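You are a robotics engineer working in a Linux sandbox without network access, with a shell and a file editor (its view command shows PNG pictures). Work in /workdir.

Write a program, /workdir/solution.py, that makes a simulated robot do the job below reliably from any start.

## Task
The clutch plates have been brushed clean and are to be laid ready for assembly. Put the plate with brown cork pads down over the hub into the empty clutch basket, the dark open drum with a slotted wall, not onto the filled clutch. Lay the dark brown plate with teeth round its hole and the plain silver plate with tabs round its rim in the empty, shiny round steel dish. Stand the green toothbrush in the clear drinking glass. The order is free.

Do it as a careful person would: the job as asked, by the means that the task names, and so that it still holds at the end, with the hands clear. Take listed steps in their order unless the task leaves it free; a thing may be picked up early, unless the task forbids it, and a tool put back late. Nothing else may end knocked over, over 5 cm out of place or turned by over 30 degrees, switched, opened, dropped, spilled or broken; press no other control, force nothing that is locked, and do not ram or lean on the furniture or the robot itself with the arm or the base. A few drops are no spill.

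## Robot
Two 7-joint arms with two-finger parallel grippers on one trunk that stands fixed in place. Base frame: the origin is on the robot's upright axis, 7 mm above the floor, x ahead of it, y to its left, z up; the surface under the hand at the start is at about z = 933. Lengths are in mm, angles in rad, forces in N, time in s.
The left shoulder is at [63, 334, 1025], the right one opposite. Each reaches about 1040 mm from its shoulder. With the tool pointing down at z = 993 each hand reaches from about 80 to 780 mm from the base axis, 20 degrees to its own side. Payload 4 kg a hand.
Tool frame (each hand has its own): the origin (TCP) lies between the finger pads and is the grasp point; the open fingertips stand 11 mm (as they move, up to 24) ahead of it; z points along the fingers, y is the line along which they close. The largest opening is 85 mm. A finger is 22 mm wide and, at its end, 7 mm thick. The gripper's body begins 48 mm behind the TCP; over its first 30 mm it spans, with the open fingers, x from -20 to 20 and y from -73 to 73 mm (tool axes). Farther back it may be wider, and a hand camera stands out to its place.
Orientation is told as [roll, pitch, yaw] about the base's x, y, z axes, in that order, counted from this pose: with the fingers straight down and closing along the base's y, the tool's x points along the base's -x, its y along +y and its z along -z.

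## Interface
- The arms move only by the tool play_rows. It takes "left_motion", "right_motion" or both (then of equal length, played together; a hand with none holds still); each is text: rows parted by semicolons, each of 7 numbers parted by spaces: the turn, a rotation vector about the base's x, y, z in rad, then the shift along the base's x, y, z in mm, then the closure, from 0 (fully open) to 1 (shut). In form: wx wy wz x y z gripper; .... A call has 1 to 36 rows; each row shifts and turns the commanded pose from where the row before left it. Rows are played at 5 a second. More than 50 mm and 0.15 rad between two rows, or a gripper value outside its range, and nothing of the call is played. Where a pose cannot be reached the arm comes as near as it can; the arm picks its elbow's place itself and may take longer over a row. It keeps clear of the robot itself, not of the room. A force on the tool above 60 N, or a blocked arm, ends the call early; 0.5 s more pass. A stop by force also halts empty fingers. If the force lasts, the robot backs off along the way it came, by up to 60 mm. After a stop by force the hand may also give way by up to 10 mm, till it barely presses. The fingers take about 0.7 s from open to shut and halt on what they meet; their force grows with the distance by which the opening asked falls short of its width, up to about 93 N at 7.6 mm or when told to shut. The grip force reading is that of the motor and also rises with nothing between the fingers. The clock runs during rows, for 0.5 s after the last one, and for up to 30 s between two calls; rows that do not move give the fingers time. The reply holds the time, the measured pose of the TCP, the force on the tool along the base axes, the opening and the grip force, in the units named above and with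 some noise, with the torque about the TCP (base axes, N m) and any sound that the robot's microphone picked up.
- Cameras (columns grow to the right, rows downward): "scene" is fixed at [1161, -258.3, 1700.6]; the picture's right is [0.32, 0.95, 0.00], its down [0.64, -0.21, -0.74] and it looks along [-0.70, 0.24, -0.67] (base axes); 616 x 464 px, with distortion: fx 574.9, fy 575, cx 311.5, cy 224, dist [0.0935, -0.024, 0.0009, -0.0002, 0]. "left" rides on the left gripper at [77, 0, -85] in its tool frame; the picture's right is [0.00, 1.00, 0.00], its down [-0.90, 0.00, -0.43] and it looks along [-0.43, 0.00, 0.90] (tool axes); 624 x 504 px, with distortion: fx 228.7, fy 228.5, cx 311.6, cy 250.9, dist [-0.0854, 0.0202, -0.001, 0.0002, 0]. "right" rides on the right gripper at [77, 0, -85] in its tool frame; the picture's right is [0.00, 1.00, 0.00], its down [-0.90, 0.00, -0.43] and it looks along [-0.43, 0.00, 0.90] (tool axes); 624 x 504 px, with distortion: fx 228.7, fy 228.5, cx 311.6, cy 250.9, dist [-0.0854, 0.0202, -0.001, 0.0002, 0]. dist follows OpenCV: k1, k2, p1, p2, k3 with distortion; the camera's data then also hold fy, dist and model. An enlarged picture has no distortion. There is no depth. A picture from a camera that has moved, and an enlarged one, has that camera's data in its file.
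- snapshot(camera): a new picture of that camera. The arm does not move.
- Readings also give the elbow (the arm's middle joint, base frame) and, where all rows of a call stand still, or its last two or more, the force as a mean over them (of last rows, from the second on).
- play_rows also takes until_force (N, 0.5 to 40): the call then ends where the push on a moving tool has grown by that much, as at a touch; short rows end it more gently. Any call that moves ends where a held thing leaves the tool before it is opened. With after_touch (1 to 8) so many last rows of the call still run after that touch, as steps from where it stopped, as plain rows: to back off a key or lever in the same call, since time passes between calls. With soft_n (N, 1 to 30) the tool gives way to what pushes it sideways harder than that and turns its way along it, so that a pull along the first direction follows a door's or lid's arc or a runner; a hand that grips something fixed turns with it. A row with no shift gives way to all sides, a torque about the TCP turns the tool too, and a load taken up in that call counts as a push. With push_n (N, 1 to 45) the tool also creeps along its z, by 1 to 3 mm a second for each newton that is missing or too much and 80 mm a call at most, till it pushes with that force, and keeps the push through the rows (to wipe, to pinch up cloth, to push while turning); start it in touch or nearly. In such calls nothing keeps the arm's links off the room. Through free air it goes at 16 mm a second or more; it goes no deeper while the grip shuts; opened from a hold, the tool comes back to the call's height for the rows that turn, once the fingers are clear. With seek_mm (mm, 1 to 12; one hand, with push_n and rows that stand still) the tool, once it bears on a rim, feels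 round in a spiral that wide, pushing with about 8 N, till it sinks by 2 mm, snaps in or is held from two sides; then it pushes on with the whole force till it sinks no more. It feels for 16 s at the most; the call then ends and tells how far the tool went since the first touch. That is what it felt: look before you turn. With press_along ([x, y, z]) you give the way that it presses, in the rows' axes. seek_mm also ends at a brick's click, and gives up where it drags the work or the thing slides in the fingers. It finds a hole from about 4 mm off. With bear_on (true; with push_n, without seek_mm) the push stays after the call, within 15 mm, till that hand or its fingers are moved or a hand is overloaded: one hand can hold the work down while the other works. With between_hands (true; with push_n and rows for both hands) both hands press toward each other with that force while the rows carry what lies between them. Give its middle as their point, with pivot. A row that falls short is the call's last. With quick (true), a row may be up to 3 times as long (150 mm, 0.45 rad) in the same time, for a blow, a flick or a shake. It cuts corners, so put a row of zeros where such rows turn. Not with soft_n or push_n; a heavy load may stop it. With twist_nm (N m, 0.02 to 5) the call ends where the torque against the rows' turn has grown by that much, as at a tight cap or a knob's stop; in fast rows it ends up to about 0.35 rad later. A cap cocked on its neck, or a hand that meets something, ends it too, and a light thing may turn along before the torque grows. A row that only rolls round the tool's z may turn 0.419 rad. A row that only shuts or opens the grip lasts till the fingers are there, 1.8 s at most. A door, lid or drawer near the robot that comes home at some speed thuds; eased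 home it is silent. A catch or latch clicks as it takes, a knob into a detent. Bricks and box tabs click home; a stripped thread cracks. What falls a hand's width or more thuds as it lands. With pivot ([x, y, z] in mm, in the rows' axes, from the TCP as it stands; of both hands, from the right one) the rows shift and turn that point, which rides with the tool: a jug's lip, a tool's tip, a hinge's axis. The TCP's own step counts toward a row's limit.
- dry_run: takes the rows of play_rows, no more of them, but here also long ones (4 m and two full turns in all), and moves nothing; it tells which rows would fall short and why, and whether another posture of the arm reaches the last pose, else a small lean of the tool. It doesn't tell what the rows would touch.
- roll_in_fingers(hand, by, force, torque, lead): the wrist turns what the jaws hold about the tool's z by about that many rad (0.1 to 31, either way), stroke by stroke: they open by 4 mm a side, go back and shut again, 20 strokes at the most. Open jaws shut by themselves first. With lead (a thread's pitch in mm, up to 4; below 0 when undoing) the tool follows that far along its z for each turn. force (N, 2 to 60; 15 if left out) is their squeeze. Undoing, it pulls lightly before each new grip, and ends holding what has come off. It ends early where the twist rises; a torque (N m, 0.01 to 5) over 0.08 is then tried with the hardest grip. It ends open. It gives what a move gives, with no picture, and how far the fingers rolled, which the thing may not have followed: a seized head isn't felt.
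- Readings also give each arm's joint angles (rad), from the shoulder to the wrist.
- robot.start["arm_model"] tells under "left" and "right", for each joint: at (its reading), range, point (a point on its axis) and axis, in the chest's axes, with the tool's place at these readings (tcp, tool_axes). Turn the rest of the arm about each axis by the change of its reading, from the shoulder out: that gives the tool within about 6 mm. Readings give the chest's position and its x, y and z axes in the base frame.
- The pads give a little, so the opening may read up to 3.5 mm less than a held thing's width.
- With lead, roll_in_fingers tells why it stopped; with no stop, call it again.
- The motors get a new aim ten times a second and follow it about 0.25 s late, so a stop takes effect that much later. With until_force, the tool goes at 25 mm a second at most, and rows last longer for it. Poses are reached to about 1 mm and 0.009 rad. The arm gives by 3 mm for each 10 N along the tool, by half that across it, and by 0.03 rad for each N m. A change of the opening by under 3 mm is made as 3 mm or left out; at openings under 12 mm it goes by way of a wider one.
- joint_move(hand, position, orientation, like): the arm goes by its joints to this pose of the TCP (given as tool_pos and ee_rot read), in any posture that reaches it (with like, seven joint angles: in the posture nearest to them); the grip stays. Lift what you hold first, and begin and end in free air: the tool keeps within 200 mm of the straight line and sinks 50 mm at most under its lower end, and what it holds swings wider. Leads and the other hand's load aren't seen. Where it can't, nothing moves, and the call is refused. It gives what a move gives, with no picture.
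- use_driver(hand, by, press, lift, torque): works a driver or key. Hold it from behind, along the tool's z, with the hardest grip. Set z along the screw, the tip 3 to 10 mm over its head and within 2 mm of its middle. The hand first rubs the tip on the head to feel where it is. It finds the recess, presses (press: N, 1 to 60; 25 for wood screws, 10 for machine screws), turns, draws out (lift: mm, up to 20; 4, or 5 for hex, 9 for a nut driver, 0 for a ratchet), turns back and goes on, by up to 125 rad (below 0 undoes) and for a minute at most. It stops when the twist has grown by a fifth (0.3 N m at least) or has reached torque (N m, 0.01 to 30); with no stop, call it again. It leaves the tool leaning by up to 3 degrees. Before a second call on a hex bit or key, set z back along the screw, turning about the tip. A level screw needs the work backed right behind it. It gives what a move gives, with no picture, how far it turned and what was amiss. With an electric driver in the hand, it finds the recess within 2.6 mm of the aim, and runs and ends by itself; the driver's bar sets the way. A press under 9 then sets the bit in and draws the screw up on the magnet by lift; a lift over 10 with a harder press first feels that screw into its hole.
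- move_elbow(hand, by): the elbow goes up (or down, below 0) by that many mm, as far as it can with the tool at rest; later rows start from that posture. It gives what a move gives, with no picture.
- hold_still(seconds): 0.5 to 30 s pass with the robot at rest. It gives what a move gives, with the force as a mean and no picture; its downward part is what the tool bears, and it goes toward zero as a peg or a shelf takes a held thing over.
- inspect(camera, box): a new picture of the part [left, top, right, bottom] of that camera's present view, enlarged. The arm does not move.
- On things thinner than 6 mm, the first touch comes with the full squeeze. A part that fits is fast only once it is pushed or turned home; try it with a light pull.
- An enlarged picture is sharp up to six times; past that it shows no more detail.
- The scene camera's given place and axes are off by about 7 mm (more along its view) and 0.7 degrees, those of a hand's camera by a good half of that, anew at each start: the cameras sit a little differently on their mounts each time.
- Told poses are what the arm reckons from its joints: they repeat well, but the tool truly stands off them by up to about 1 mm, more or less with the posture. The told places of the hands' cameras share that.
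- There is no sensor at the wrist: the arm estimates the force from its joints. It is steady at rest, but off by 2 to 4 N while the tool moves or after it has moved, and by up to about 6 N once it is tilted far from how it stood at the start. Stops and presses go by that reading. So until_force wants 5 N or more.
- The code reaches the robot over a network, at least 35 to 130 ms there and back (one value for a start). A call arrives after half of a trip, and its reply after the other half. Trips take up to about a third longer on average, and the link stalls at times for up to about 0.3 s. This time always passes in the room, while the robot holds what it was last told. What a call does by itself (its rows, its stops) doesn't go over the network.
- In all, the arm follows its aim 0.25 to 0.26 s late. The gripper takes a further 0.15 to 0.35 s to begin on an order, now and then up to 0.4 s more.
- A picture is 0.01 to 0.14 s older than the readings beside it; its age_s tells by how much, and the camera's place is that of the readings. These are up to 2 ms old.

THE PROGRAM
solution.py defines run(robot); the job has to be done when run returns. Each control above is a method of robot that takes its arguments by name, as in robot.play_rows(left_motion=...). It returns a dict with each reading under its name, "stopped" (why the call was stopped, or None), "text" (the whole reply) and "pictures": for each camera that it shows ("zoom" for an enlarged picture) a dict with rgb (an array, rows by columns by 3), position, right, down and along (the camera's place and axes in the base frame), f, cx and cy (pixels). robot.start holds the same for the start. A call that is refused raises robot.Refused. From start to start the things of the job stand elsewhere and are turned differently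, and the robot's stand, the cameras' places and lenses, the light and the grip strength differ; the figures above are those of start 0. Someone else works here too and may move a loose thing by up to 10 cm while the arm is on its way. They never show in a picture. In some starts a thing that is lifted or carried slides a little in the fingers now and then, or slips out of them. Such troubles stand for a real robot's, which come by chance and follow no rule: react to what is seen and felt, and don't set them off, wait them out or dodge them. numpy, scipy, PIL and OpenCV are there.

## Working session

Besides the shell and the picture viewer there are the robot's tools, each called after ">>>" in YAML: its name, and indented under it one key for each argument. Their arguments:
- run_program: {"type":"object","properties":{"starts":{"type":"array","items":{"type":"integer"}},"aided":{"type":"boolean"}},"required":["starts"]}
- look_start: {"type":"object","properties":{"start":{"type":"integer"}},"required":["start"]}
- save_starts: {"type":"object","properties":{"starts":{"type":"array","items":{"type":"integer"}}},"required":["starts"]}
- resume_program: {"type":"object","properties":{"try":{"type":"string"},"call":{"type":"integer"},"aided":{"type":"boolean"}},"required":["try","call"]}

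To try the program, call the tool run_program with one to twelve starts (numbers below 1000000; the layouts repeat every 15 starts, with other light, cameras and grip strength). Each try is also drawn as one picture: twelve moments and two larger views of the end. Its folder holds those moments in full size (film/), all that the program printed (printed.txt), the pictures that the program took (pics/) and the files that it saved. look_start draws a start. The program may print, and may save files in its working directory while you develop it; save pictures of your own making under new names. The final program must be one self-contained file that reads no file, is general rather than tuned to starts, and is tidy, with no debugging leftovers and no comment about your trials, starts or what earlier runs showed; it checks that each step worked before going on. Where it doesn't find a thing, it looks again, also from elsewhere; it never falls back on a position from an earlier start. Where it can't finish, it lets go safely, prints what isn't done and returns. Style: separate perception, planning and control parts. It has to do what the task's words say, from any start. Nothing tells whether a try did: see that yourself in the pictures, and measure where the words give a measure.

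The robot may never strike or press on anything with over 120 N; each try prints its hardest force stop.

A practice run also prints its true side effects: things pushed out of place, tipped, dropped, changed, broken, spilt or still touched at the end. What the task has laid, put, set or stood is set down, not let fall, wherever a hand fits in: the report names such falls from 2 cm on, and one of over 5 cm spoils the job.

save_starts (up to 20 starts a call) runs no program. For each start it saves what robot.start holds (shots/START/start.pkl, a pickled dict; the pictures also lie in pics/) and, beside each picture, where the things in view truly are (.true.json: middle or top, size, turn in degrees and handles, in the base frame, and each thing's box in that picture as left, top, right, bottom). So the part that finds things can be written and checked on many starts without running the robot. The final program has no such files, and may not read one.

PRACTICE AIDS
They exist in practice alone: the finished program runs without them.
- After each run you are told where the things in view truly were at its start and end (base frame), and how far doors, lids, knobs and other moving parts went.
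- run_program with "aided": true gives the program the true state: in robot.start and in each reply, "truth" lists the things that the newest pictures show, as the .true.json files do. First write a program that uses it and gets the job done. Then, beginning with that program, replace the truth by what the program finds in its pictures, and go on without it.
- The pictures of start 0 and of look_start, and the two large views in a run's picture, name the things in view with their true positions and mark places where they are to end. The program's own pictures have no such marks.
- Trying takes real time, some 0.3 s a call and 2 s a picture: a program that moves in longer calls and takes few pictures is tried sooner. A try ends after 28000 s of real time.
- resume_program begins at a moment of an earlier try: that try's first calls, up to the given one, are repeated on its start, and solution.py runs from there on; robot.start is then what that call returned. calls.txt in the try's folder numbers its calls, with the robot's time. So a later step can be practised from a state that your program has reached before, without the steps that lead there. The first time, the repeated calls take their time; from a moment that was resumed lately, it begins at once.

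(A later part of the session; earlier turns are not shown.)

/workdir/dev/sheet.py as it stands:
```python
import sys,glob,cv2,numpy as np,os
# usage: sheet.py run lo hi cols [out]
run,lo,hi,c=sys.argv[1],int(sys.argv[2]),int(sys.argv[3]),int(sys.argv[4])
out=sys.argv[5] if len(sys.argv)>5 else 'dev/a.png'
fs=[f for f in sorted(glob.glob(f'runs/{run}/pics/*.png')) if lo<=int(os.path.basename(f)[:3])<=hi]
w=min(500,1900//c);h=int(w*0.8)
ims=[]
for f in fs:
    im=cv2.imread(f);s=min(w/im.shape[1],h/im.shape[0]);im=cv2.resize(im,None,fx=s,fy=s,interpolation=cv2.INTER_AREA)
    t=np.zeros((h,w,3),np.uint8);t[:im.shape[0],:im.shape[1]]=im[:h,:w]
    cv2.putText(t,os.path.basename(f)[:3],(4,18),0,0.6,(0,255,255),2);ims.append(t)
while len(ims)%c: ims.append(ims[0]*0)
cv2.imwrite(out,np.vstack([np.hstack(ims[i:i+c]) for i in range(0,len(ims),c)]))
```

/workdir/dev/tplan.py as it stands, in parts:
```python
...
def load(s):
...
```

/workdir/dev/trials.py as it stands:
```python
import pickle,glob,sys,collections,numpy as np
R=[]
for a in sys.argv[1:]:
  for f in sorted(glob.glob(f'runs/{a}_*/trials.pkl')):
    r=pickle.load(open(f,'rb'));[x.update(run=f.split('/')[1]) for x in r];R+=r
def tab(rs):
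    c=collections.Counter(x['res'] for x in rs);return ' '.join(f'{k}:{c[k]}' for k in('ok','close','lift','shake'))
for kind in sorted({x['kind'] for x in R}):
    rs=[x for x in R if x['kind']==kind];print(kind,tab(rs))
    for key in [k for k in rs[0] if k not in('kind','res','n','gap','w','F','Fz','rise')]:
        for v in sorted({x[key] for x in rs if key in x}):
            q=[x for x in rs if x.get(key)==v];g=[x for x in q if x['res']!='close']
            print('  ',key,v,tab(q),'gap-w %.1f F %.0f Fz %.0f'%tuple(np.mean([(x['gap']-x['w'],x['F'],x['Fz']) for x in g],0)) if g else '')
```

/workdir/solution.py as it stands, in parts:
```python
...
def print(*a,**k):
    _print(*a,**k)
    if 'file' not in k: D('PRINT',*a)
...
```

>>> run_program:
  starts: [106,107,109,110,113,118]
  aided: true

```text
start 106: the program ran to its end; ended at 1302 s after 981 calls; force stops 0; side effects: tabbed plate was dropped, not set down; picture: runs/031_start106/film.png
truly, at the start (base frame, mm): cork-lined clutch plate middle [704.0, 329.0, 944.0], turned 168.0 degrees; clutch basket top [580.0, 99.0, 945.0], turned -89.0 degrees; toothed clutch plate middle [514.0, -103.0, 988.0], turned -89.0 degrees; steel parts dish middle [741.0, 62.0, 963.0], turned -89.0 degrees; tabbed clutch plate middle [517.0, 269.0, 993.0], turned -89.0 degrees; green toothbrush middle [357.0, 147.0, 950.0], turned -115.0 degrees; tumbler middle [454.0, -457.0, 988.0], turned -118.0 degrees; wood offcut middle [514.0, -103.0, 965.0], turned 1.0 degrees; empty clutch basket middle [580.0, 99.0, 967.0], turned -89.0 degrees
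truly, at the end (base frame, mm): 
truly, parts that move: idle screw of the near carburettor turns from 0 (shut) to 720 (open) degrees: 0 at the start, 0 to 0 on the way, 0 at the end
TIME LIMIT

start 107: the program ran to its end; ended at 1302 s after 1052 calls; force stops 0; side effects: none; picture: runs/031_start107/film.png
truly, at the start (base frame, mm): cork-lined clutch plate middle [821.0, 205.0, 944.0], turned -98.0 degrees; clutch basket top [707.0, 42.0, 945.0], turned -92.0 degrees; toothed clutch plate middle [631.0, -157.0, 988.0], turned -92.0 degrees; steel parts dish middle [865.0, -3.0, 963.0], turned -92.0 degrees; tabbed clutch plate middle [651.0, 214.0, 993.0], turned -92.0 degrees; green toothbrush middle [582.0, 163.0, 950.0], turned -91.0 degrees; tumbler middle [477.0, -359.0, 988.0], turned 82.0 degrees; wood offcut middle [631.0, -157.0, 965.0], turned -2.0 degrees; wood offcut middle [681.0, 222.0, 967.0], turned -92.0 degrees
truly, at the end (base frame, mm): cork-lined clutch plate middle [708.0, 44.0, 947.0], turned -151.0 degrees; clutch basket top [708.0, 43.0, 945.0], turned -92.0 degrees; toothed clutch plate middle [631.0, -157.0, 988.0], turned -92.0 degrees; steel parts dish middle [865.0, -3.0, 963.0], turned -92.0 degrees; tabbed clutch plate middle [802.0, 237.0, 943.0], turned 29.0 degrees; green toothbrush middle [582.0, 163.0, 950.0], turned -91.0 degrees; tumbler middle [477.0, -359.0, 988.0], turned 82.0 degrees; wood offcut middle [681.0, 222.0, 967.0], turned -92.0 degrees; empty clutch basket middle [708.0, 43.0, 969.0], turned -92.0 degrees; carburettor body middle [1126.0, 239.0, 972.0], turned -114.0 degrees; wood offcut middle [631.0, -157.0, 965.0], turned -2.0 degrees
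cork plate: the cork plate has moved
TIME LIMIT

start 109: the program ran to its end; ended at 1300 s after 941 calls; force stops 0; side effects: none; picture: runs/031_start109/film.png
truly, at the start (base frame, mm): cork-lined clutch plate middle [691.0, 406.0, 937.0], turned -99.0 degrees; clutch basket top [574.0, 170.0, 938.0], turned -87.0 degrees; toothed clutch plate middle [515.0, -33.0, 981.0], turned -87.0 degrees; steel parts dish middle [736.0, 139.0, 956.0], turned -87.0 degrees; tabbed clutch plate middle [505.0, 338.0, 986.0], turned -87.0 degrees; green toothbrush middle [342.0, 70.0, 943.0], turned 105.0 degrees; tumbler middle [516.0, -210.0, 981.0], turned -164.0 degrees; wood offcut middle [515.0, -33.0, 958.0], turned 3.0 degrees; empty clutch basket middle [574.0, 170.0, 961.0], turned -87.0 degrees
truly, at the end (base frame, mm): cork-lined clutch plate middle [576.0, 168.0, 940.0], turned -26.0 degrees; clutch basket top [575.0, 169.0, 938.0], turned -87.0 degrees; toothed clutch plate middle [686.0, 417.0, 936.0], turned -103.0 degrees; steel parts dish middle [736.0, 139.0, 956.0], turned -87.0 degrees; tabbed clutch plate middle [505.0, 338.0, 986.0], turned -87.0 degrees; green toothbrush middle [342.0, 70.0, 943.0], turned 105.0 degrees; tumbler middle [516.0, -210.0, 981.0], turned -164.0 degrees; wood offcut middle [534.0, 348.0, 960.0], turned -87.0 degrees; carburettor body middle [976.0, 402.0, 965.0], turned -109.0 degrees; empty clutch basket middle [575.0, 169.0, 961.0], turned -87.0 degrees; idle screw of the near carburettor middle [1007.0, 389.0, 990.0], turned to 0.0 degrees (shut 0.0, open 720.0); gear cluster middle [1065.0, 249.0, 979.0], turned -87.0 degrees; carburettor body middle [1100.0, 402.0, 965.0], turned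 -87.0 degrees; assembled clutch middle [1003.0, 124.0, 962.0], turned -75.0 degrees; carburettor body middle [1070.0, 617.0, 965.0], turned -85.0 degrees; red rag middle [793.0, -36.0, 952.0], its own corners [[656.0, -7.0, 948.0], [737.0, -133.0, 948.0], [914.0, -108.0, 945.0], [803.0, 63.0, 943.0]], 54% lying open
truly, parts that move: idle screw of the near carburettor turns from 0 (shut) to 720 (open) degrees: 0 at the start, 0 to 0 on the way, 0 at the end
TIME LIMIT

start 110: the program ran to its end; ended at 1300 s after 935 calls; force stops 0; side effects: none; picture: runs/031_start110/film.png
truly, at the start (base frame, mm): cork-lined clutch plate middle [735.0, 219.0, 949.0], turned 22.0 degrees; clutch basket top [518.0, 54.0, 950.0], turned -96.0 degrees; toothed clutch plate middle [426.0, -137.0, 993.0], turned -96.0 degrees; steel parts dish middle [673.0, -4.0, 969.0], turned -96.0 degrees; tabbed clutch plate middle [478.0, 231.0, 998.0], turned -96.0 degrees; green toothbrush middle [324.0, 85.0, 955.0], turned -77.0 degrees; tumbler middle [332.0, -348.0, 994.0], turned 134.0 degrees; wood offcut middle [426.0, -137.0, 970.0], turned -6.0 degrees; wood offcut middle [508.0, 236.0, 973.0], turned -96.0 degrees; empty clutch basket middle [518.0, 54.0, 973.0], turned -96.0 degrees; hardwood board middle [674.0, -214.0, 954.0], turned -96.0 degrees; red rag middle [700.0, -187.0, 965.0], its own corners [[569.0, -135.0, 961.0], [628.0, -272.0, 961.0], [807.0, -278.0, 959.0], [726.0, -91.0, 955.0]], 54% lying open
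truly, at the end (base frame, mm): cork-lined clutch plate middle [518.0, 54.0, 952.0], turned -36.0 degrees; clutch basket top [518.0, 54.0, 950.0], turned -96.0 degrees; toothed clutch plate middle [426.0, -137.0, 993.0], turned -96.0 degrees; steel parts dish middle [673.0, -4.0, 969.0], turned -96.0 degrees; tabbed clutch plate middle [741.0, 232.0, 948.0], turned -27.0 degrees; green toothbrush middle [324.0, 85.0, 955.0], turned -77.0 degrees; tumbler middle [332.0, -348.0, 994.0], turned 134.0 degrees; wood offcut middle [508.0, 236.0, 973.0], turned -96.0 degrees; carburettor body middle [953.0, 215.0, 978.0], turned -118.0 degrees; empty clutch basket middle [518.0, 54.0, 973.0], turned -96.0 degrees; gear cluster middle [1015.0, 49.0, 992.0], turned -96.0 degrees; assembled clutch middle [933.0, -64.0, 974.0], turned -84.0 degrees; oiling brush middle [463.0, -609.0, 955.0], turned 84.0 degrees; red rag middle [700.0, -187.0, 965.0], its own corners [[569.0, -135.0, 961.0], [628.0, -272.0, 961.0], [807.0, -278.0, 959.0], [726.0, -91.0, 955.0]], 54% lying open; carburettor body middle [1082.0, 411.0, 978.0], turned -94.0 degrees; hardwood board middle [674.0, -214.0, 954.0], turned -96.0 degrees
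TIME LIMIT

start 113: the program ran to its end; ended at 1301 s after 1023 calls; force stops 0; side effects: none; picture: runs/031_start113/film.png
truly, at the start (base frame, mm): cork-lined clutch plate middle [764.0, 306.0, 939.0], turned -127.0 degrees; clutch basket top [549.0, 148.0, 941.0], turned -88.0 degrees; toothed clutch plate middle [486.0, -55.0, 983.0], turned -88.0 degrees; steel parts dish middle [710.0, 114.0, 959.0], turned -88.0 degrees; tabbed clutch plate middle [483.0, 317.0, 988.0], turned -88.0 degrees; green toothbrush middle [416.0, 104.0, 945.0], turned 123.0 degrees; tumbler middle [460.0, -360.0, 984.0], turned -53.0 degrees; wood offcut middle [486.0, -55.0, 960.0], turned 2.0 degrees; wood offcut middle [512.0, 327.0, 963.0], turned -88.0 degrees; empty clutch basket middle [549.0, 148.0, 963.0], turned -88.0 degrees
truly, at the end (base frame, mm): cork-lined clutch plate middle [547.0, 149.0, 942.0], turned 93.0 degrees; clutch basket top [546.0, 149.0, 941.0], turned -87.0 degrees; toothed clutch plate middle [766.0, 340.0, 938.0], turned 1.0 degrees; steel parts dish middle [711.0, 113.0, 959.0], turned -88.0 degrees; tabbed clutch plate middle [483.0, 317.0, 988.0], turned -88.0 degrees; green toothbrush middle [416.0, 104.0, 945.0], turned 123.0 degrees; tumbler middle [460.0, -360.0, 984.0], turned -53.0 degrees; carburettor body middle [955.0, 372.0, 968.0], turned -110.0 degrees; wood offcut middle [512.0, 327.0, 963.0], turned -88.0 degrees; empty clutch basket middle [546.0, 149.0, 963.0], turned -87.0 degrees; gear cluster middle [1041.0, 218.0, 982.0], turned -88.0 degrees; assembled clutch middle [977.0, 93.0, 964.0], turned -76.0 degrees; carburettor body middle [1079.0, 370.0, 968.0], turned -88.0 degrees;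 red rag middle [764.0, -63.0, 955.0], its own corners [[627.0, -30.0, 953.0], [706.0, -158.0, 952.0], [884.0, -137.0, 951.0], [775.0, 36.0, 950.0]], 54% lying open; hardwood board middle [743.0, -94.0, 944.0], turned -88.0 degrees; carburettor body middle [1054.0, 585.0, 968.0], turned -86.0 degrees
truly, parts that move: idle screw of the near carburettor turns from 0 (shut) to 720 (open) degrees: 0 at the start, 0 to 0 on the way, 0 at the end
stopped in row 8 (left hand): the held thing left the tool
TIME LIMIT

start 118: the program ran to its end; ended at 1301 s after 990 calls; force stops 1, the hardest at 60 N; side effects: none; picture: runs/031_start118/film.png
truly, at the start (base frame, mm): cork-lined clutch plate middle [741.0, 270.0, 938.0], turned 135.0 degrees; clutch basket top [535.0, 121.0, 939.0], turned -87.0 degrees; toothed clutch plate middle [474.0, -82.0, 982.0], turned -87.0 degrees; steel parts dish middle [696.0, 88.0, 957.0], turned -87.0 degrees; tabbed clutch plate middle [467.0, 289.0, 987.0], turned -87.0 degrees; green toothbrush middle [355.0, 227.0, 944.0], turned -100.0 degrees; tumbler middle [514.0, -385.0, 982.0], turned 88.0 degrees; wood offcut middle [474.0, -82.0, 959.0], turned 3.0 degrees; wood offcut middle [497.0, 299.0, 961.0], turned -87.0 degrees; empty clutch basket middle [535.0, 121.0, 962.0], turned -87.0 degrees
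truly, at the end (base frame, mm): cork-lined clutch plate middle [534.0, 121.0, 941.0], turned 92.0 degrees; clutch basket top [534.0, 121.0, 939.0], turned -87.0 degrees; toothed clutch plate middle [754.0, 277.0, 937.0], turned -13.0 degrees; steel parts dish middle [696.0, 88.0, 957.0], turned -87.0 degrees; tabbed clutch plate middle [467.0, 289.0, 987.0], turned -87.0 degrees; green toothbrush middle [355.0, 227.0, 944.0], turned -100.0 degrees; tumbler middle [514.0, -385.0, 982.0], turned 88.0 degrees; wood offcut middle [497.0, 299.0, 961.0], turned -87.0 degrees; empty clutch basket middle [534.0, 121.0, 962.0], turned -87.0 degrees; carburettor body middle [939.0, 348.0, 966.0], turned -109.0 degrees; idle screw of the near carburettor middle [970.0, 335.0, 991.0], turned to 0.0 degrees (shut 0.0, open 720.0); assembled clutch middle [963.0, 70.0, 963.0], turned -75.0 degrees; gear cluster middle [1026.0, 195.0, 980.0], turned -87.0 degrees; carburettor body middle [1063.0, 348.0, 966.0], turned -87.0 degrees; red rag middle [752.0, -88.0, 954.0], its own corners [[615.0, -57.0, 950.0], [695.0, -184.0, 950.0], [872.0, -161.0, 950.0], [762.0, 11.0, 948.0]], 54% lying open; hardwood board middle [731.0, -119.0, 943.0], turned -87.0 degrees
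truly, parts that move: idle screw of the near carburettor turns from 0 (shut) to 720 (open) degrees: 0 at the start, 0 to 0 on the way, 0 at the end
TIME LIMIT
```

```bash
cd /workdir && python3 dev/trials.py 031
```

```text
tabbed plate ok:44 close:44 lift:12 shake:19
   pitch 25 ok:0 close:32 lift:5 shake:0 gap-w -0.8 F 30 Fz 5
   pitch 45 ok:24 close:10 lift:7 shake:15 gap-w -0.4 F 37 Fz 5
   pitch 58 ok:20 close:2 lift:0 shake:4 gap-w -0.4 F 54 Fz 5
   press 0.0 ok:14 close:16 lift:2 shake:4 gap-w -0.4 F 40 Fz 2
   press 2.5 ok:11 close:14 lift:6 shake:9 gap-w -0.5 F 34 Fz 4
   press 5.0 ok:19 close:14 lift:4 shake:6 gap-w -0.5 F 51 Fz 7
   sq 4.0 ok:14 close:6 lift:6 shake:2 gap-w -0.4 F 20 Fz 4
   sq 6.5 ok:10 close:15 lift:2 shake:11 gap-w -0.5 F 34 Fz 5
   sq 12.0 ok:20 close:23 lift:4 shake:6 gap-w -0.5 F 64 Fz 5
   az 22.5 ok:19 close:15 lift:7 shake:7 gap-w -0.6 F 43 Fz 5
   az 30.0 ok:15 close:13 lift:2 shake:7 gap-w -0.2 F 44 Fz 4
   az 37.5 ok:10 close:16 lift:3 shake:5 gap-w -0.5 F 37 Fz 4
   run 031_start106 ok:5 close:31 lift:6 shake:8 gap-w -0.8 F 43 Fz 4
   run 031_start107 ok:3 close:0 lift:1 shake:11 gap-w -0.3 F 26 Fz 4
   run 031_start110 ok:36 close:13 lift:5 shake:0 gap-w -0.3 F 47 Fz 5
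toothed plate ok:50 close:67 lift:13 shake:31
   pitch 25 ok:1 close:48 lift:5 shake:2 gap-w -1.4 F 22 Fz 5
   pitch 45 ok:20 close:18 lift:4 shake:13 gap-w -0.9 F 37 Fz 4
   pitch 58 ok:29 close:1 lift:4 shake:16 gap-w -0.7 F 32 Fz 5
   press 0.0 ok:18 close:27 lift:3 shake:9 gap-w -0.9 F 31 Fz 2
   press 2.5 ok:17 close:22 lift:4 shake:8 gap-w -0.8 F 36 Fz 4
   press 5.0 ok:15 close:18 lift:6 shake:14 gap-w -0.8 F 32 Fz 7
   sq 4.0 ok:16 close:19 lift:4 shake:12 gap-w -0.7 F 18 Fz 5
   sq 6.5 ok:15 close:21 lift:4 shake:9 gap-w -1.0 F 29 Fz 4
   sq 12.0 ok:19 close:27 lift:5 shake:10 gap-w -0.8 F 51 Fz 4
   az 7.5 ok:50 close:67 lift:13 shake:31 gap-w -0.8 F 33 Fz 5
   run 031_start109 ok:33 close:16 lift:3 shake:1 gap-w -0.9 F 32 Fz 5
   run 031_start113 ok:6 close:36 lift:3 shake:12 gap-w -0.8 F 32 Fz 5
   run 031_start118 ok:11 close:15 lift:7 shake:18 gap-w -0.8 F 34 Fz 3
```

```bash
cd /workdir && diff -rq src dev/src_v4; tail -3 solution.py | cut -c1-100; python3 - <<'EOF'
import pickle,glob,collections
for f in sorted(glob.glob('runs/031_*/trials.pkl')):
    R=pickle.load(open(f,'rb'));print(f.split('/')[1],R[0]['kind'])
    for p in (45,58):
        print('   pitch',p,' | '.join('sq%g '%s+''.join(x['res'][0] for x in R if x['pitch']==p and x['sq']==s) for s in (4,6.5,12)))
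EOF
grep -n "60\b.*force\|force.*60\|  ! " runs/031_start118/debug.txt | grep -v "left the tool" | cut -c1-200; grep "  ! " runs/031_start106/debug.txt | grep -v "left the tool; the comma.* \[\]" | cut -c1-200; tail -8 runs/031_start106/debug.txt | cut -c1-170; grep -c "no room" runs/031_*/debug.txt
```

```text
        try: thing=_trial(w,kind,spot,thing or w.scout.locate(w.arm,kind))
        except Setback as e: D('setback',e);thing=None;w.recover()
        pickle.dump(_R,open('trials.pkl','wb'))
031_start106 tabbed plate
   pitch 45 sq4 oll | sq6.5 csosccloss | sq12 cscccccllc
   pitch 58 sq4 o | sq6.5 s | sq12 soscc
031_start107 tabbed plate
   pitch 45 sq4 sso | sq6.5 osssss | sq12 ossls
   pitch 58 sq4  | sq6.5 s | sq12 
031_start109 toothed plate
   pitch 45 sq4 ooo | sq6.5 ocoloo | sq12 looooooo
   pitch 58 sq4 oooooooo | sq6.5 ooooo | sq12 oooooo
031_start110 tabbed plate
   pitch 45 sq4 oooooool | sq6.5 oooo | sq12 ooooooo
   pitch 58 sq4 oooo | sq6.5 ooo | sq12 ooooooooooo
031_start113 toothed plate
   pitch 45 sq4 slsccc | sq6.5 ccccoo | sq12 ccccccosscs
   pitch 58 sq4 ssss | sq6.5 lslo | sq12 ooss
031_start118 toothed plate
   pitch 45 sq4 os | sq6.5 sscs | sq12 soslcsocs
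   pitch 58 sq4 ossooss | sq6.5 ossooss | sq12 slcol
27: 98.1 #69   ! move_elbow None [('left hand out of reach, approached as far as the a', 'row 1')]
61:237.9 #187   ! move_elbow None [('left hand out of reach, approached as far as the a', 'row 1')]
104:372.1 #292   ! move_elbow None [('left hand out of reach, approached as far as the a', 'row 1')]
115:406.1 #318   ! play_rows stopped in row 3 (left hand): the force on the tool passed its limit a [('stops so far', '1, the hardest at 60 N')]
116:406.1 #318 setback stopped in row 3 (left hand): the force on the tool passed its limit at 60 N (the readings are from after the stop)
134:466.5 #363   ! move_elbow None [('left hand out of reach, approached as far as the a', 'row 1'), ('stops so far', '1, the hardest at 60 N')]
140:482.6 #375   ! move_elbow None [('left hand out of reach, approached as far as the a', 'row 1'), ('stops so far', '1, the hardest at 60 N')]
166:552.7 #432   ! move_elbow None [('left hand out of reach, approached as far as the a', 'row 1'), ('stops so far', '1, the hardest at 60 N')]
215:743.8 #569   ! move_elbow None [('left hand out of reach, approached as far as the a', 'row 1'), ('stops so far', '1, the hardest at 60 N')]
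237:809.0 #620   ! move_elbow None [('left hand out of reach, approached as far as the a', 'row 1'), ('stops so far', '1, the hardest at 60 N')]
319:1078.2 #823   ! move_elbow None [('left hand out of reach, approached as far as the a', 'row 1'), ('stops so far', '1, the hardest at 60 N')]
349:1193.6 #904   ! move_elbow None [('left hand out of reach, approached as far as the a', 'row 1'), ('stops so far', '1, the hardest at 60 N')]
357:1216.2 #921   ! move_elbow None [('left hand out of reach, approached as far as the a', 'row 1'), ('stops so far', '1, the hardest at 60 N')]
368:1249.9 #949   ! move_elbow None [('left hand out of reach, approached as far as the a', 'row 1'), ('stops so far', '1, the hardest at 60 N')]
129.4 #92   ! move_elbow None [('left hand out of reach, approached as far as the a', 'row 1')]
244.8 #187   ! move_elbow None [('left hand out of reach, approached as far as the a', 'row 1')]
287.1 #220   ! move_elbow None [('left hand out of reach, approached as far as the a', 'row 1')]
345.9 #264   ! move_elbow None [('left hand out of reach, approached as far as the a', 'row 1')]
438.1 #344   ! move_elbow None [('left hand out of reach, approached as far as the a', 'row 1')]
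441.2 #348   ! play_rows stopped in row 4 (left hand): the arm was blocked (forearm on somethin [('the left forearm leant on something, up to 58 N', ''), ('hardest press of base, trunk or arm so far',
469.0 #371   ! play_rows stopped in row 4 (left hand): the arm was blocked (forearm on somethin [('the left forearm leant on something, up to 64 N', ''), ('hardest press of base, trunk or arm so far',
511.9 #402   ! play_rows stopped in row 7 (left hand): the held thing left the tool; the comman [('hardest press of base, trunk or arm so far', '64 N'), ('stops so far', '2')]
572.9 #447   ! play_rows stopped in row 13 (left hand): the held thing left the tool; the comma [('hardest press of base, trunk or arm so far', '64 N'), ('stops so far', '2')]
606.8 #474   ! play_rows stopped in row 3 (left hand): the held thing left the tool; the comman [('hardest press of base, trunk or arm so far', '64 N'), ('stops so far', '2')]
633.0 #492   ! move_elbow None [('left hand out of reach, approached as far as the a', 'row 1'), ('hardest press of base, trunk or arm so far', '64 N'), ('stops so far', '2')]
660.9 #509   ! move_elbow None [('left hand out of reach, approached as far as the a', 'row 1'), ('hardest press of base, trunk or arm so far', '64 N'), ('stops so far', '2')]
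792.1 #612   ! move_elbow None [('left hand out of reach, approached as far as the a', 'row 1'), ('hardest press of base, trunk or arm so far', '64 N'), ('stops so far', '2')]
807.8 #623   ! play_rows stopped in row 18 (left hand): the held thing left the tool; the comma [('hardest press of base, trunk or arm so far', '64 N'), ('stops so far', '2')]
815.1 #627   ! move_elbow None [('left hand out of reach, approached as far as the a', 'row 1'), ('hardest press of base, trunk or arm so far', '64 N'), ('stops so far', '2')]
828.0 #635   ! move_elbow None [('left hand out of reach, approached as far as the a', 'row 1'), ('hardest press of base, trunk or arm so far', '64 N'), ('stops so far', '2')]
838.8 #645   ! play_rows stopped in row 4 (left hand): the held thing left the tool; the comman [('hardest press of base, trunk or arm so far', '64 N'), ('stops so far', '2')]
908.9 #694   ! move_elbow None [('left hand out of reach, approached as far as the a', 'row 1'), ('hardest press of base, trunk or arm so far', '64 N'), ('stops so far', '2')]
911.8 #698   ! play_rows stopped in row 4 (left hand): the arm was blocked (forearm on somethin [('the left forearm leant on something, up to 67 N', ''), ('hardest press of base, trunk or arm so far',
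925.2 #708   ! play_rows stopped in row 4 (left hand): the arm was blocked (forearm on somethin [('the left forearm leant on something, up to 69 N', ''), ('hardest press of base, trunk or arm so far',
936.9 #714   ! move_elbow None [('left hand out of reach, approached as far as the a', 'row 1'), ('hardest press of base, trunk or arm so far', '69 N'), ('stops so far', '4')]
954.8 #725   ! play_rows stopped in row 26 (left hand): the held thing left the tool; the comma [('hardest press of base, trunk or arm so far', '69 N'), ('stops so far', '4')]
974.6 #740   ! play_rows stopped in row 4 (left hand): the held thing left the tool; the comman [('hardest press of base, trunk or arm so far', '69 N'), ('stops so far', '4')]
992.5 #755   ! play_rows stopped in row 5 (left hand): the held thing left the tool; the comman [('hardest press of base, trunk or arm so far', '69 N'), ('stops so far', '4')]
1009.8 #770   ! play_rows stopped in row 2 (left hand): the held thing left the tool; the comman [('hardest press of base, trunk or arm so far', '69 N'), ('stops so far', '4')]
1027.8 #785   ! play_rows stopped in row 3 (left hand): the held thing left the tool; the comman [('hardest press of base, trunk or arm so far', '69 N'), ('stops so far', '4')]
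1055.8 #805   ! move_elbow None [('left hand out of reach, approached as far as the a', 'row 1'), ('hardest press of base, trunk or arm so far', '69 N'), ('stops so far', '4')]
1058.9 #809   ! play_rows stopped in row 5 (left hand): the arm was blocked (forearm on somethin [('the left forearm leant on something, up to 67 N', ''), ('hardest press of base, trunk or arm so far'
1072.1 #816   ! move_elbow None [('left hand out of reach, approached as far as the a', 'row 1'), ('hardest press of base, trunk or arm so far', '69 N'), ('stops so far', '5')]
1082.5 #825   ! play_rows stopped in row 3 (left hand): the held thing left the tool; the comman [('hardest press of base, trunk or arm so far', '69 N'), ('stops so far', '5')]
1149.3 #878   ! play_rows stopped in row 12 (left hand): the held thing left the tool; the comma [('hardest press of base, trunk or arm so far', '69 N'), ('stops so far', '5')]
1172.9 #895   ! play_rows stopped in row 11 (left hand): the held thing left the tool; the comma [('hardest press of base, trunk or arm so far', '69 N'), ('stops so far', '5')]
1193.1 #911   ! play_rows stopped in row 5 (left hand): the held thing left the tool; the comman [('hardest press of base, trunk or arm so far', '69 N'), ('stops so far', '5')]
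1210.1 #924   ! play_rows None [('heard', 'thud'), ('hardest press of base, trunk or arm so far', '69 N'), ('stops so far', '5')]
1279.5 #971   ! move_elbow None [('left hand out of reach, approached as far as the a', 'row 1'), ('hardest press of base, trunk or arm so far', '69 N'), ('stops so far', '5')]
1284.2 #974   ! move_elbow None [('left hand out of reach, approached as far as the a', 'row 1'), ('hardest press of base, trunk or arm so far', '69 N'), ('stops so far', '5')]
1296.8 #979   ! move_elbow None [('left hand out of reach, approached as far as the a', 'row 1'), ('hardest press of base, trunk or arm so far', '69 N'), ('stops so far', '5')]
1271.0 #969   UNREAL tabbed 1033,-141,976 t46 s1.024 E 326.4,-487.8,305.6 y15 T173
1279.5 #971   ! move_elbow None [('left hand out of reach, approached as far as the a', 'row 1'), ('hardest press of base, trunk or arm so far', '69 N'), ('stops so far',
1279.5 #972   recognis [sight] sup 0.83 vis 1.00 tabbed 1029,-60,980 t45 s1.024 E 322.5,-406.9,309.4 y-24 T173
1284.2 #974   ! move_elbow None [('left hand out of reach, approached as far as the a', 'row 1'), ('hardest press of base, trunk or arm so far', '69 N'), ('stops so far',
1284.2 #975   recognis [sight] NONE tabbed 1030,-62,978 t46 s1.024 E 323.8,-408.3,307.9 y-7 T173
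1296.8 #979   ! move_elbow None [('left hand out of reach, approached as far as the a', 'row 1'), ('hardest press of base, trunk or arm so far', '69 N'), ('stops so far',
1302.3 #981 PRINT TIME LIMIT
1302.3 #981 cpu 116.353499696
runs/031_start106/debug.txt:0
runs/031_start107/debug.txt:219
runs/031_start109/debug.txt:0
runs/031_start110/debug.txt:0
runs/031_start113/debug.txt:0
runs/031_start118/debug.txt:0
```

```bash
cd /workdir && python3 - <<'EOF'
import pickle,numpy as np
np.set_printoptions(precision=2,suppress=True,linewidth=200)
def show(run,ns):
    T=pickle.load(open(f'runs/{run}/trace.pkl','rb'))
    from scipy.spatial.transform import Rotation as Ro
    for t in T:
        if t['n'] in ns:
            r=t['r'];R=Ro.from_euler('xyz',r['left_ee_rot']).as_matrix()@np.diag([-1,1,-1]);p=np.array(r['left_tool_pos'])
            print(t['n'],t['lab'][:26].ljust(26),'p',np.int32(p),'z',R[:,2],'pitch %d'%np.degrees(np.arccos(-R[2,2])),'el',np.int32(r['left_elbow']),'F',np.int32(r['left_force']),'gap',r['left_finger_gap'],'j',np.array(r['left_joint angles'])[4:],(r['stopped'] or '')[27:140])
show('031_start106',[347,348,371,698,708,809]+list(range(908,927)))
print()
show('031_start118',range(312,321))
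EOF
grep -n "#90[5-9]\|#91[0-9]\|#92[0-9]" runs/031_start106/debug.txt | cut -c1-150; grep  "#30[5-9]\|#31[0-9]\|#32[0-4]" runs/031_start118/debug.txt | cut -c1-150
```

```text
348 settle<touch_down<_trial<_ p [750 382 987] z [ 0.57 -0.64 -0.52] pitch 58 el [ 311  516 1306] F [ 0  0 -3] gap 30.9 j [-0.96  0.93  1.89] ): the arm was blocked (forearm on something outside); the commanded pose is now the measured one
371 settle<touch_down<_trial<_ p [740 376 996] z [ 0.56 -0.64 -0.52] pitch 58 el [ 299  524 1312] F [ 0  0 -4] gap 30.3 j [-0.91  0.91  1.86] ): the arm was blocked (forearm on something outside); the commanded pose is now the measured one
698 settle<touch_down<_trial<_ p [678 351 994] z [ 0.22 -0.81 -0.54] pitch 57 el [ 341  500 1286] F [ 2  0 -5] gap 30.3 j [-0.88  1.45  2.04] ): the arm was blocked (forearm on something outside); the commanded pose is now the measured one
708 settle<touch_down<_trial<_ p [676 351 993] z [ 0.22 -0.81 -0.54] pitch 57 el [ 339  505 1286] F [ 0  0 -3] gap 30.9 j [-0.85  1.44  2.04] ): the arm was blocked (forearm on something outside); the commanded pose is now the measured one
809 settle<touch_down<_trial<_ p [677 364 993] z [ 0.22 -0.81 -0.54] pitch 57 el [ 340  512 1281] F [ 2 -1 -4] gap 30.9 j [-0.84  1.46  2.03] ): the arm was blocked (forearm on something outside); the commanded pose is now the measured one
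908 feel<touch_down<_trial<_ru p [735 345 966] z [ 0.42  0.57 -0.7 ] pitch 45 el [ 320  181 1320] F [0 0 1] gap 29.9 j [ 0.53  0.84 -1.48] ): the force on the tool changed by as much as was asked; the commanded pose now lies on the row's line, as far a
909 feel<touch_down<_trial<_ru p [736 345 966] z [ 0.43  0.57 -0.7 ] pitch 45 el [ 320  183 1320] F [ 0 -1  0] gap 29.9 j [ 0.53  0.83 -1.47] ): the force on the tool changed by as much as was asked; the commanded pose now lies on the row's line, as far a
910 set_fingers<_trial<_run<ru p [735 345 967] z [ 0.43  0.57 -0.7 ] pitch 45 el [ 320  183 1320] F [-1 -2  3] gap 20.7 j [ 0.53  0.82 -1.47] 
911 _trial<_run<run<<module><_ p [735 345 975] z [ 0.43  0.56 -0.71] pitch 44 el [ 317  186 1324] F [ 0 -1 -1] gap 17.3 j [ 0.52  0.84 -1.46] ): the held thing left the tool; the commanded pose is now the measured one
912 set_fingers<let_go<recover p [736 345 975] z [ 0.43  0.56 -0.71] pitch 44 el [ 317  186 1324] F [ 0 -1 -1] gap 29.9 j [ 0.52  0.84 -1.46] 
913 recover<_run<run<<module>< p [ 736  344 1035] z [ 0.43  0.56 -0.71] pitch 44 el [ 302  200 1342] F [ 0  0 -2] gap 29.9 j [ 0.5   0.97 -1.36] 
914 go_in_stages<travel<travel p [ 654  371 1041] z [ 0.26  0.02 -0.97] pitch 15 el [ 263  359 1392] F [-1 -2 -1] gap 85.3 j [ 0.04  1.14 -0.03] 
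916 go_in_stages<travel<travel p [ 716  418 1007] z [ 0.42 -0.06 -0.91] pitch 24 el [ 286  405 1372] F [-1 -1 -2] gap 30.3 j [-0.03  0.89  0.33] 
918 _trial<_run<run<<module><_ p [716 418 981] z [ 0.42 -0.06 -0.91] pitch 24 el [ 290  410 1367] F [ 0 -1  0] gap 30.3 j [-0.04  0.81  0.34] 
920 settle<touch_down<_trial<_ p [715 418 973] z [ 0.42 -0.06 -0.91] pitch 24 el [ 293  410 1365] F [0 0 0] gap 30.3 j [-0.04  0.79  0.34] 
921 settle<touch_down<_trial<_ p [714 418 973] z [ 0.42 -0.06 -0.91] pitch 24 el [ 293  410 1366] F [ 0  0 -2] gap 30.3 j [-0.03  0.79  0.35] 
922 settle<touch_down<_trial<_ p [715 419 973] z [ 0.43 -0.06 -0.9 ] pitch 25 el [ 292  411 1367] F [ 0 -1 -1] gap 30.3 j [-0.04  0.77  0.34] 
923 feel<touch_down<_trial<_ru p [715 418 960] z [ 0.42 -0.06 -0.9 ] pitch 25 el [ 297  411 1363] F [0 0 1] gap 30.3 j [-0.04  0.75  0.35] 
924 set_fingers<_trial<_run<ru p [716 417 955] z [ 0.42 -0.06 -0.9 ] pitch 25 el [ 298  411 1361] F [0 0 0] gap 17.3 j [-0.04  0.73  0.35] 
925 recover<_run<run<<module>< p [ 715  417 1015] z [ 0.42 -0.06 -0.9 ] pitch 25 el [ 282  406 1373] F [ 0  0 -1] gap 17.3 j [-0.04  0.9   0.33] 
926 go_in_stages<travel<travel p [ 655  373 1040] z [ 0.26  0.02 -0.97] pitch 15 el [ 264  358 1390] F [ 0  0 -1] gap 85.3 j [ 0.04  1.14 -0.02] 

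313 settle<touch_down<_trial<_ p [758 326 967] z [ 0.41  0.11 -0.91] pitch 24 el [ 333  253 1336] F [2 0 0] gap 35.4 j [-0.26  0.86 -0.13] 
314 settle<touch_down<_trial<_ p [758 327 968] z [ 0.41  0.11 -0.9 ] pitch 25 el [ 331  252 1337] F [1 1 0] gap 35.4 j [-0.26  0.85 -0.14] 
315 settle<touch_down<_trial<_ p [758 328 967] z [ 0.41  0.11 -0.91] pitch 24 el [ 333  253 1335] F [0 1 0] gap 35.4 j [-0.26  0.86 -0.13] 
316 feel<touch_down<_trial<_ru p [758 328 961] z [ 0.41  0.11 -0.91] pitch 25 el [ 334  254 1334] F [0 1 0] gap 35.4 j [-0.26  0.84 -0.13] ): the force on the tool changed by as much as was asked; the commanded pose now lies on the row's line, as far a
317 feel<touch_down<_trial<_ru p [757 328 961] z [ 0.41  0.11 -0.91] pitch 25 el [ 334  254 1334] F [0 1 0] gap 35.4 j [-0.26  0.84 -0.13] ): the force on the tool changed by as much as was asked; the commanded pose now lies on the row's line, as far a
318 set_fingers<_trial<_run<ru p [758 328 964] z [ 0.42  0.11 -0.9 ] pitch 25 el [ 331  253 1337] F [ 0  0 -1] gap 9.9 j [-0.26  0.83 -0.13] ): the force on the tool passed its limit at 60 N (the readings are from after the stop); the commanded pose is n
319 recover<_run<run<<module>< p [ 759  328 1025] z [ 0.42  0.11 -0.9 ] pitch 25 el [ 319  260 1348] F [0 0 0] gap 9.9 j [-0.24  0.99 -0.15] 
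320 go_in_stages<travel<travel p [ 713  294 1035] z [ 0.25 -0.01 -0.97] pitch 14 el [ 319  281 1351] F [ 0  2 -1] gap 85.3 j [-0.25  1.26  0.14] 
359:1190.6 #909  touch left pitch 45 tabbed 709,376,942 t0 s1.024 E -0.6,0.8,0.1 y-1 T0
360:1193.1 #911   ! play_rows stopped in row 5 (left hand): the held thing left the tool; the comman [('hardest press of base, trunk or arm so far', '
361:1193.1 #911 setback stopped in row 5 (left hand): the held thing left the tool
362:1194.9 #912 let go tabbed 709,376,941 t0 s1.024 E -0.6,-1.6,-0.5 y0 T0
363:1199.8 #915   recognis [sight] sup 0.99 vis 1.00 tabbed 710,378,941 t1 s1.024 E 0.8,0.1,-0.6 y-1 T0
364:1202.0 #917   recognis [look_again] sup 0.99 vis 0.74 tabbed 710,378,942 t1 s1.024 E 0.0,1.0,0.2 y-1 T0
365:1203.4 #919   recognis [look_again] sup 1.00 vis 0.68 tabbed 709,378,941 t1 s1.029 E -0.2,0.8,-0.5 y-1 T0
366:1209.0 #923  touch left pitch 25 tabbed 709,378,941 t0 s1.030 E -0.2,0.7,-0.6 y-1 T0
367:1210.1 #924   ! play_rows None [('heard', 'thud'), ('hardest press of base, trunk or arm so far', '69 N'), ('stops so far', '5')]
368:1210.1 #924 setback missed
369:1213.5 #927   recognis [sight] NONE tabbed 710,378,941 t0 s1.024 E 3.8,32.1,270.4 y-12 T173
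394.0 #308   recognis [sight] sup 0.95 vis 0.96 toothe 768,291,935 t0 s1.007 E 0.4,-0.1,-1.0 y0 T0
396.8 #310   recognis [look_again] sup 0.93 vis 0.73 toothe 767,291,935 t0 s1.007 E -0.3,-0.5,-0.6 y0 T0
398.1 #312   recognis [look_again] sup 0.91 vis 0.70 toothe 768,291,935 t0 s1.010 E 0.1,-0.6,-0.7 y0 T0
404.8 #317  touch left pitch 25 toothe 768,291,935 t0 s1.009 E 0.1,-0.6,-0.6 y0 T0
406.1 #318   ! play_rows stopped in row 3 (left hand): the force on the tool passed its limit a [('stops so far', '1, the hardest at 60 N')]
406.1 #318 setback stopped in row 3 (left hand): the force on the tool passed its limit at 60 N (the readings are from after the stop)
409.4 #321   recognis [sight] sup 0.97 vis 1.00 toothe 770,292,934 t0 s1.007 E -0.0,0.0,-1.1 y-0 T0
413.1 #324   recognis [look_again] sup 0.90 vis 0.54 toothe 771,292,935 t0 s1.007 E 0.2,0.3,-0.1 y-0 T0
```

View /workdir/runs/031_start106/film.png

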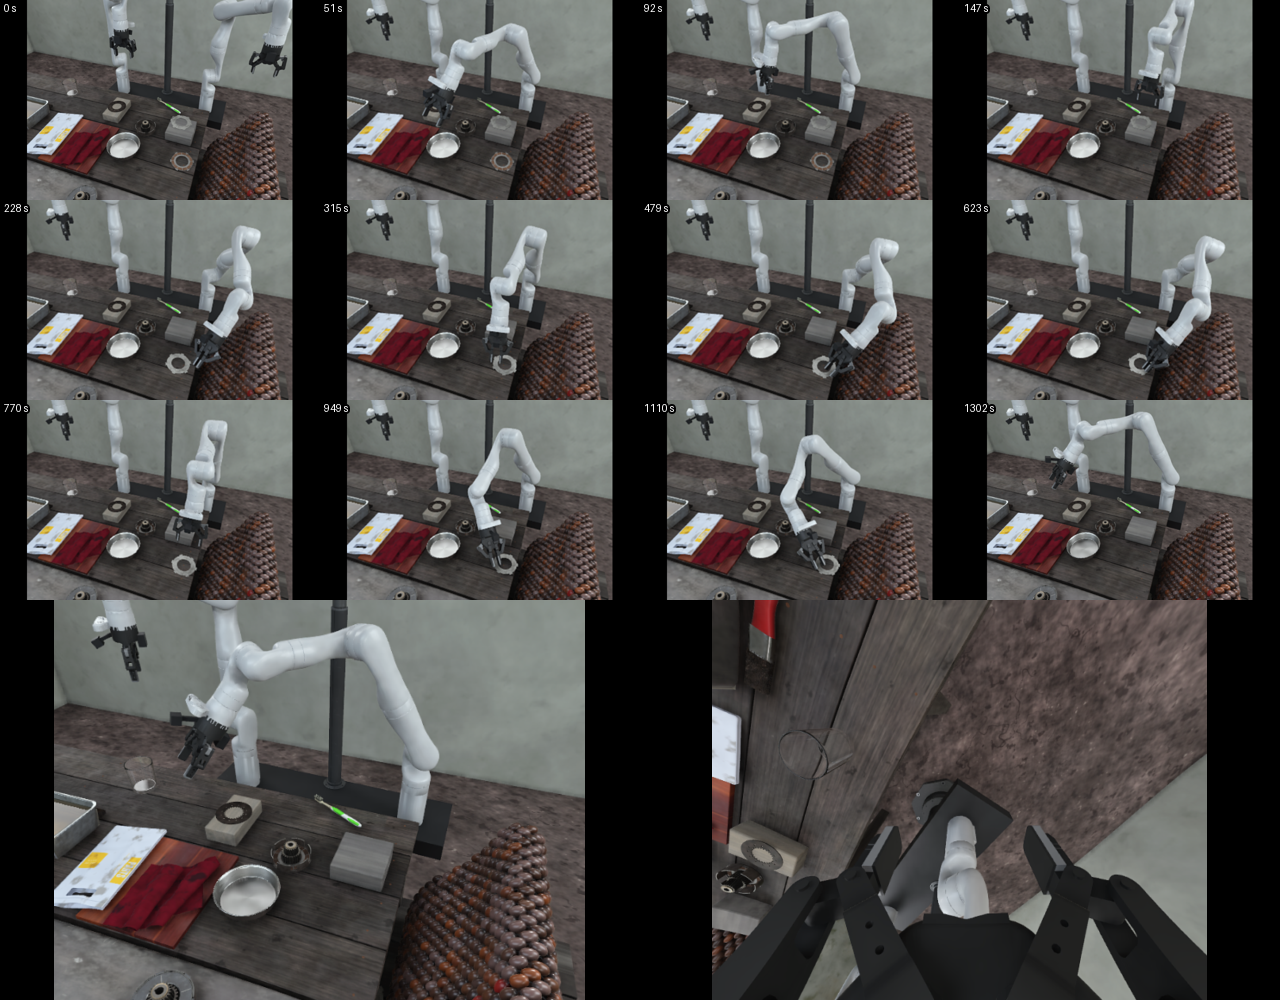

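```bash
cd /workdir && cat > dev/wr.py <<'EOF'
import pickle,glob,sys,numpy as np
from scipy.spatial.transform import Rotation as Ro
for a in sys.argv[1:]:
  for f in sorted(glob.glob(f'runs/{a}_*/trace.pkl')):
    T=pickle.load(open(f,'rb'));L=pickle.load(open(f.replace('trace','log'),'rb'))[-1]['T']
    if 'steel dish' not in L: continue
    o=L['steel dish'];lev=o['foot_top_z'][0];yaw=np.radians(o['yaw']+90);c=np.array(o['centre'])
    W=[]
    for t in T:
        r=t['r'];z=-Ro.from_euler('xyz',r['left_ee_rot']).as_matrix()[:,2];w=np.array(r['left_tool_pos'])-310*z-[c[0],c[1],lev]
        W.append((*(Ro.from_euler('z',-yaw).apply(w)),t['n']))
    W=np.array(W);far=W[W[:,1]>380]
    print(f.split('/')[1],'leant',sum(any('leant' in k for k in t['r']) for t in T),'lowest far-left wrist',np.int32(far[far[:,2].argmin()]) if len(far) else None)
EOF
python3 dev/wr.py 027 029 030 031; python3 dev/sheet.py 028_start118 289 376 7
```

```text
027_start31 leant 0 lowest far-left wrist [-427  395  560  236]
027_start32 leant 0 lowest far-left wrist [-289  416  305   78]
027_start34 leant 0 lowest far-left wrist [-176  449  243  188]
027_start36 leant 0 lowest far-left wrist [-401  466  590  242]
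027_start37 leant 0 lowest far-left wrist [-473  388  568  240]
027_start38 leant 0 lowest far-left wrist [-455  489  589  241]
027_start39 leant 0 lowest far-left wrist [-397  393  569  250]
027_start40 leant 0 lowest far-left wrist [-452  410  559  248]
027_start41 leant 0 lowest far-left wrist [-431  450  570  252]
027_start42 leant 0 lowest far-left wrist [-115  386  243  217]
029_start118 leant 0 lowest far-left wrist [-433  520  589  271]
030_start106 leant 0 lowest far-left wrist [-183  442  293  109]
030_start107 leant 0 lowest far-left wrist [-526  419  521  113]
030_start109 leant 0 lowest far-left wrist [-181  437  294   67]
030_start110 leant 0 lowest far-left wrist [-177  441  292   67]
030_start113 leant 0 lowest far-left wrist [-178  438  292   72]
030_start118 leant 0 lowest far-left wrist [-180  439  313   63]
031_start106 leant 13 lowest far-left wrist [-233  459  185  621]
031_start107 leant 0 lowest far-left wrist [-217  380  244  152]
031_start109 leant 0 lowest far-left wrist [-177  449  242   63]
031_start110 leant 0 lowest far-left wrist [-134  382  242   66]
031_start113 leant 0 lowest far-left wrist [-73 447 184 685]
031_start118 leant 0 lowest far-left wrist [-72 439 183 627]
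```

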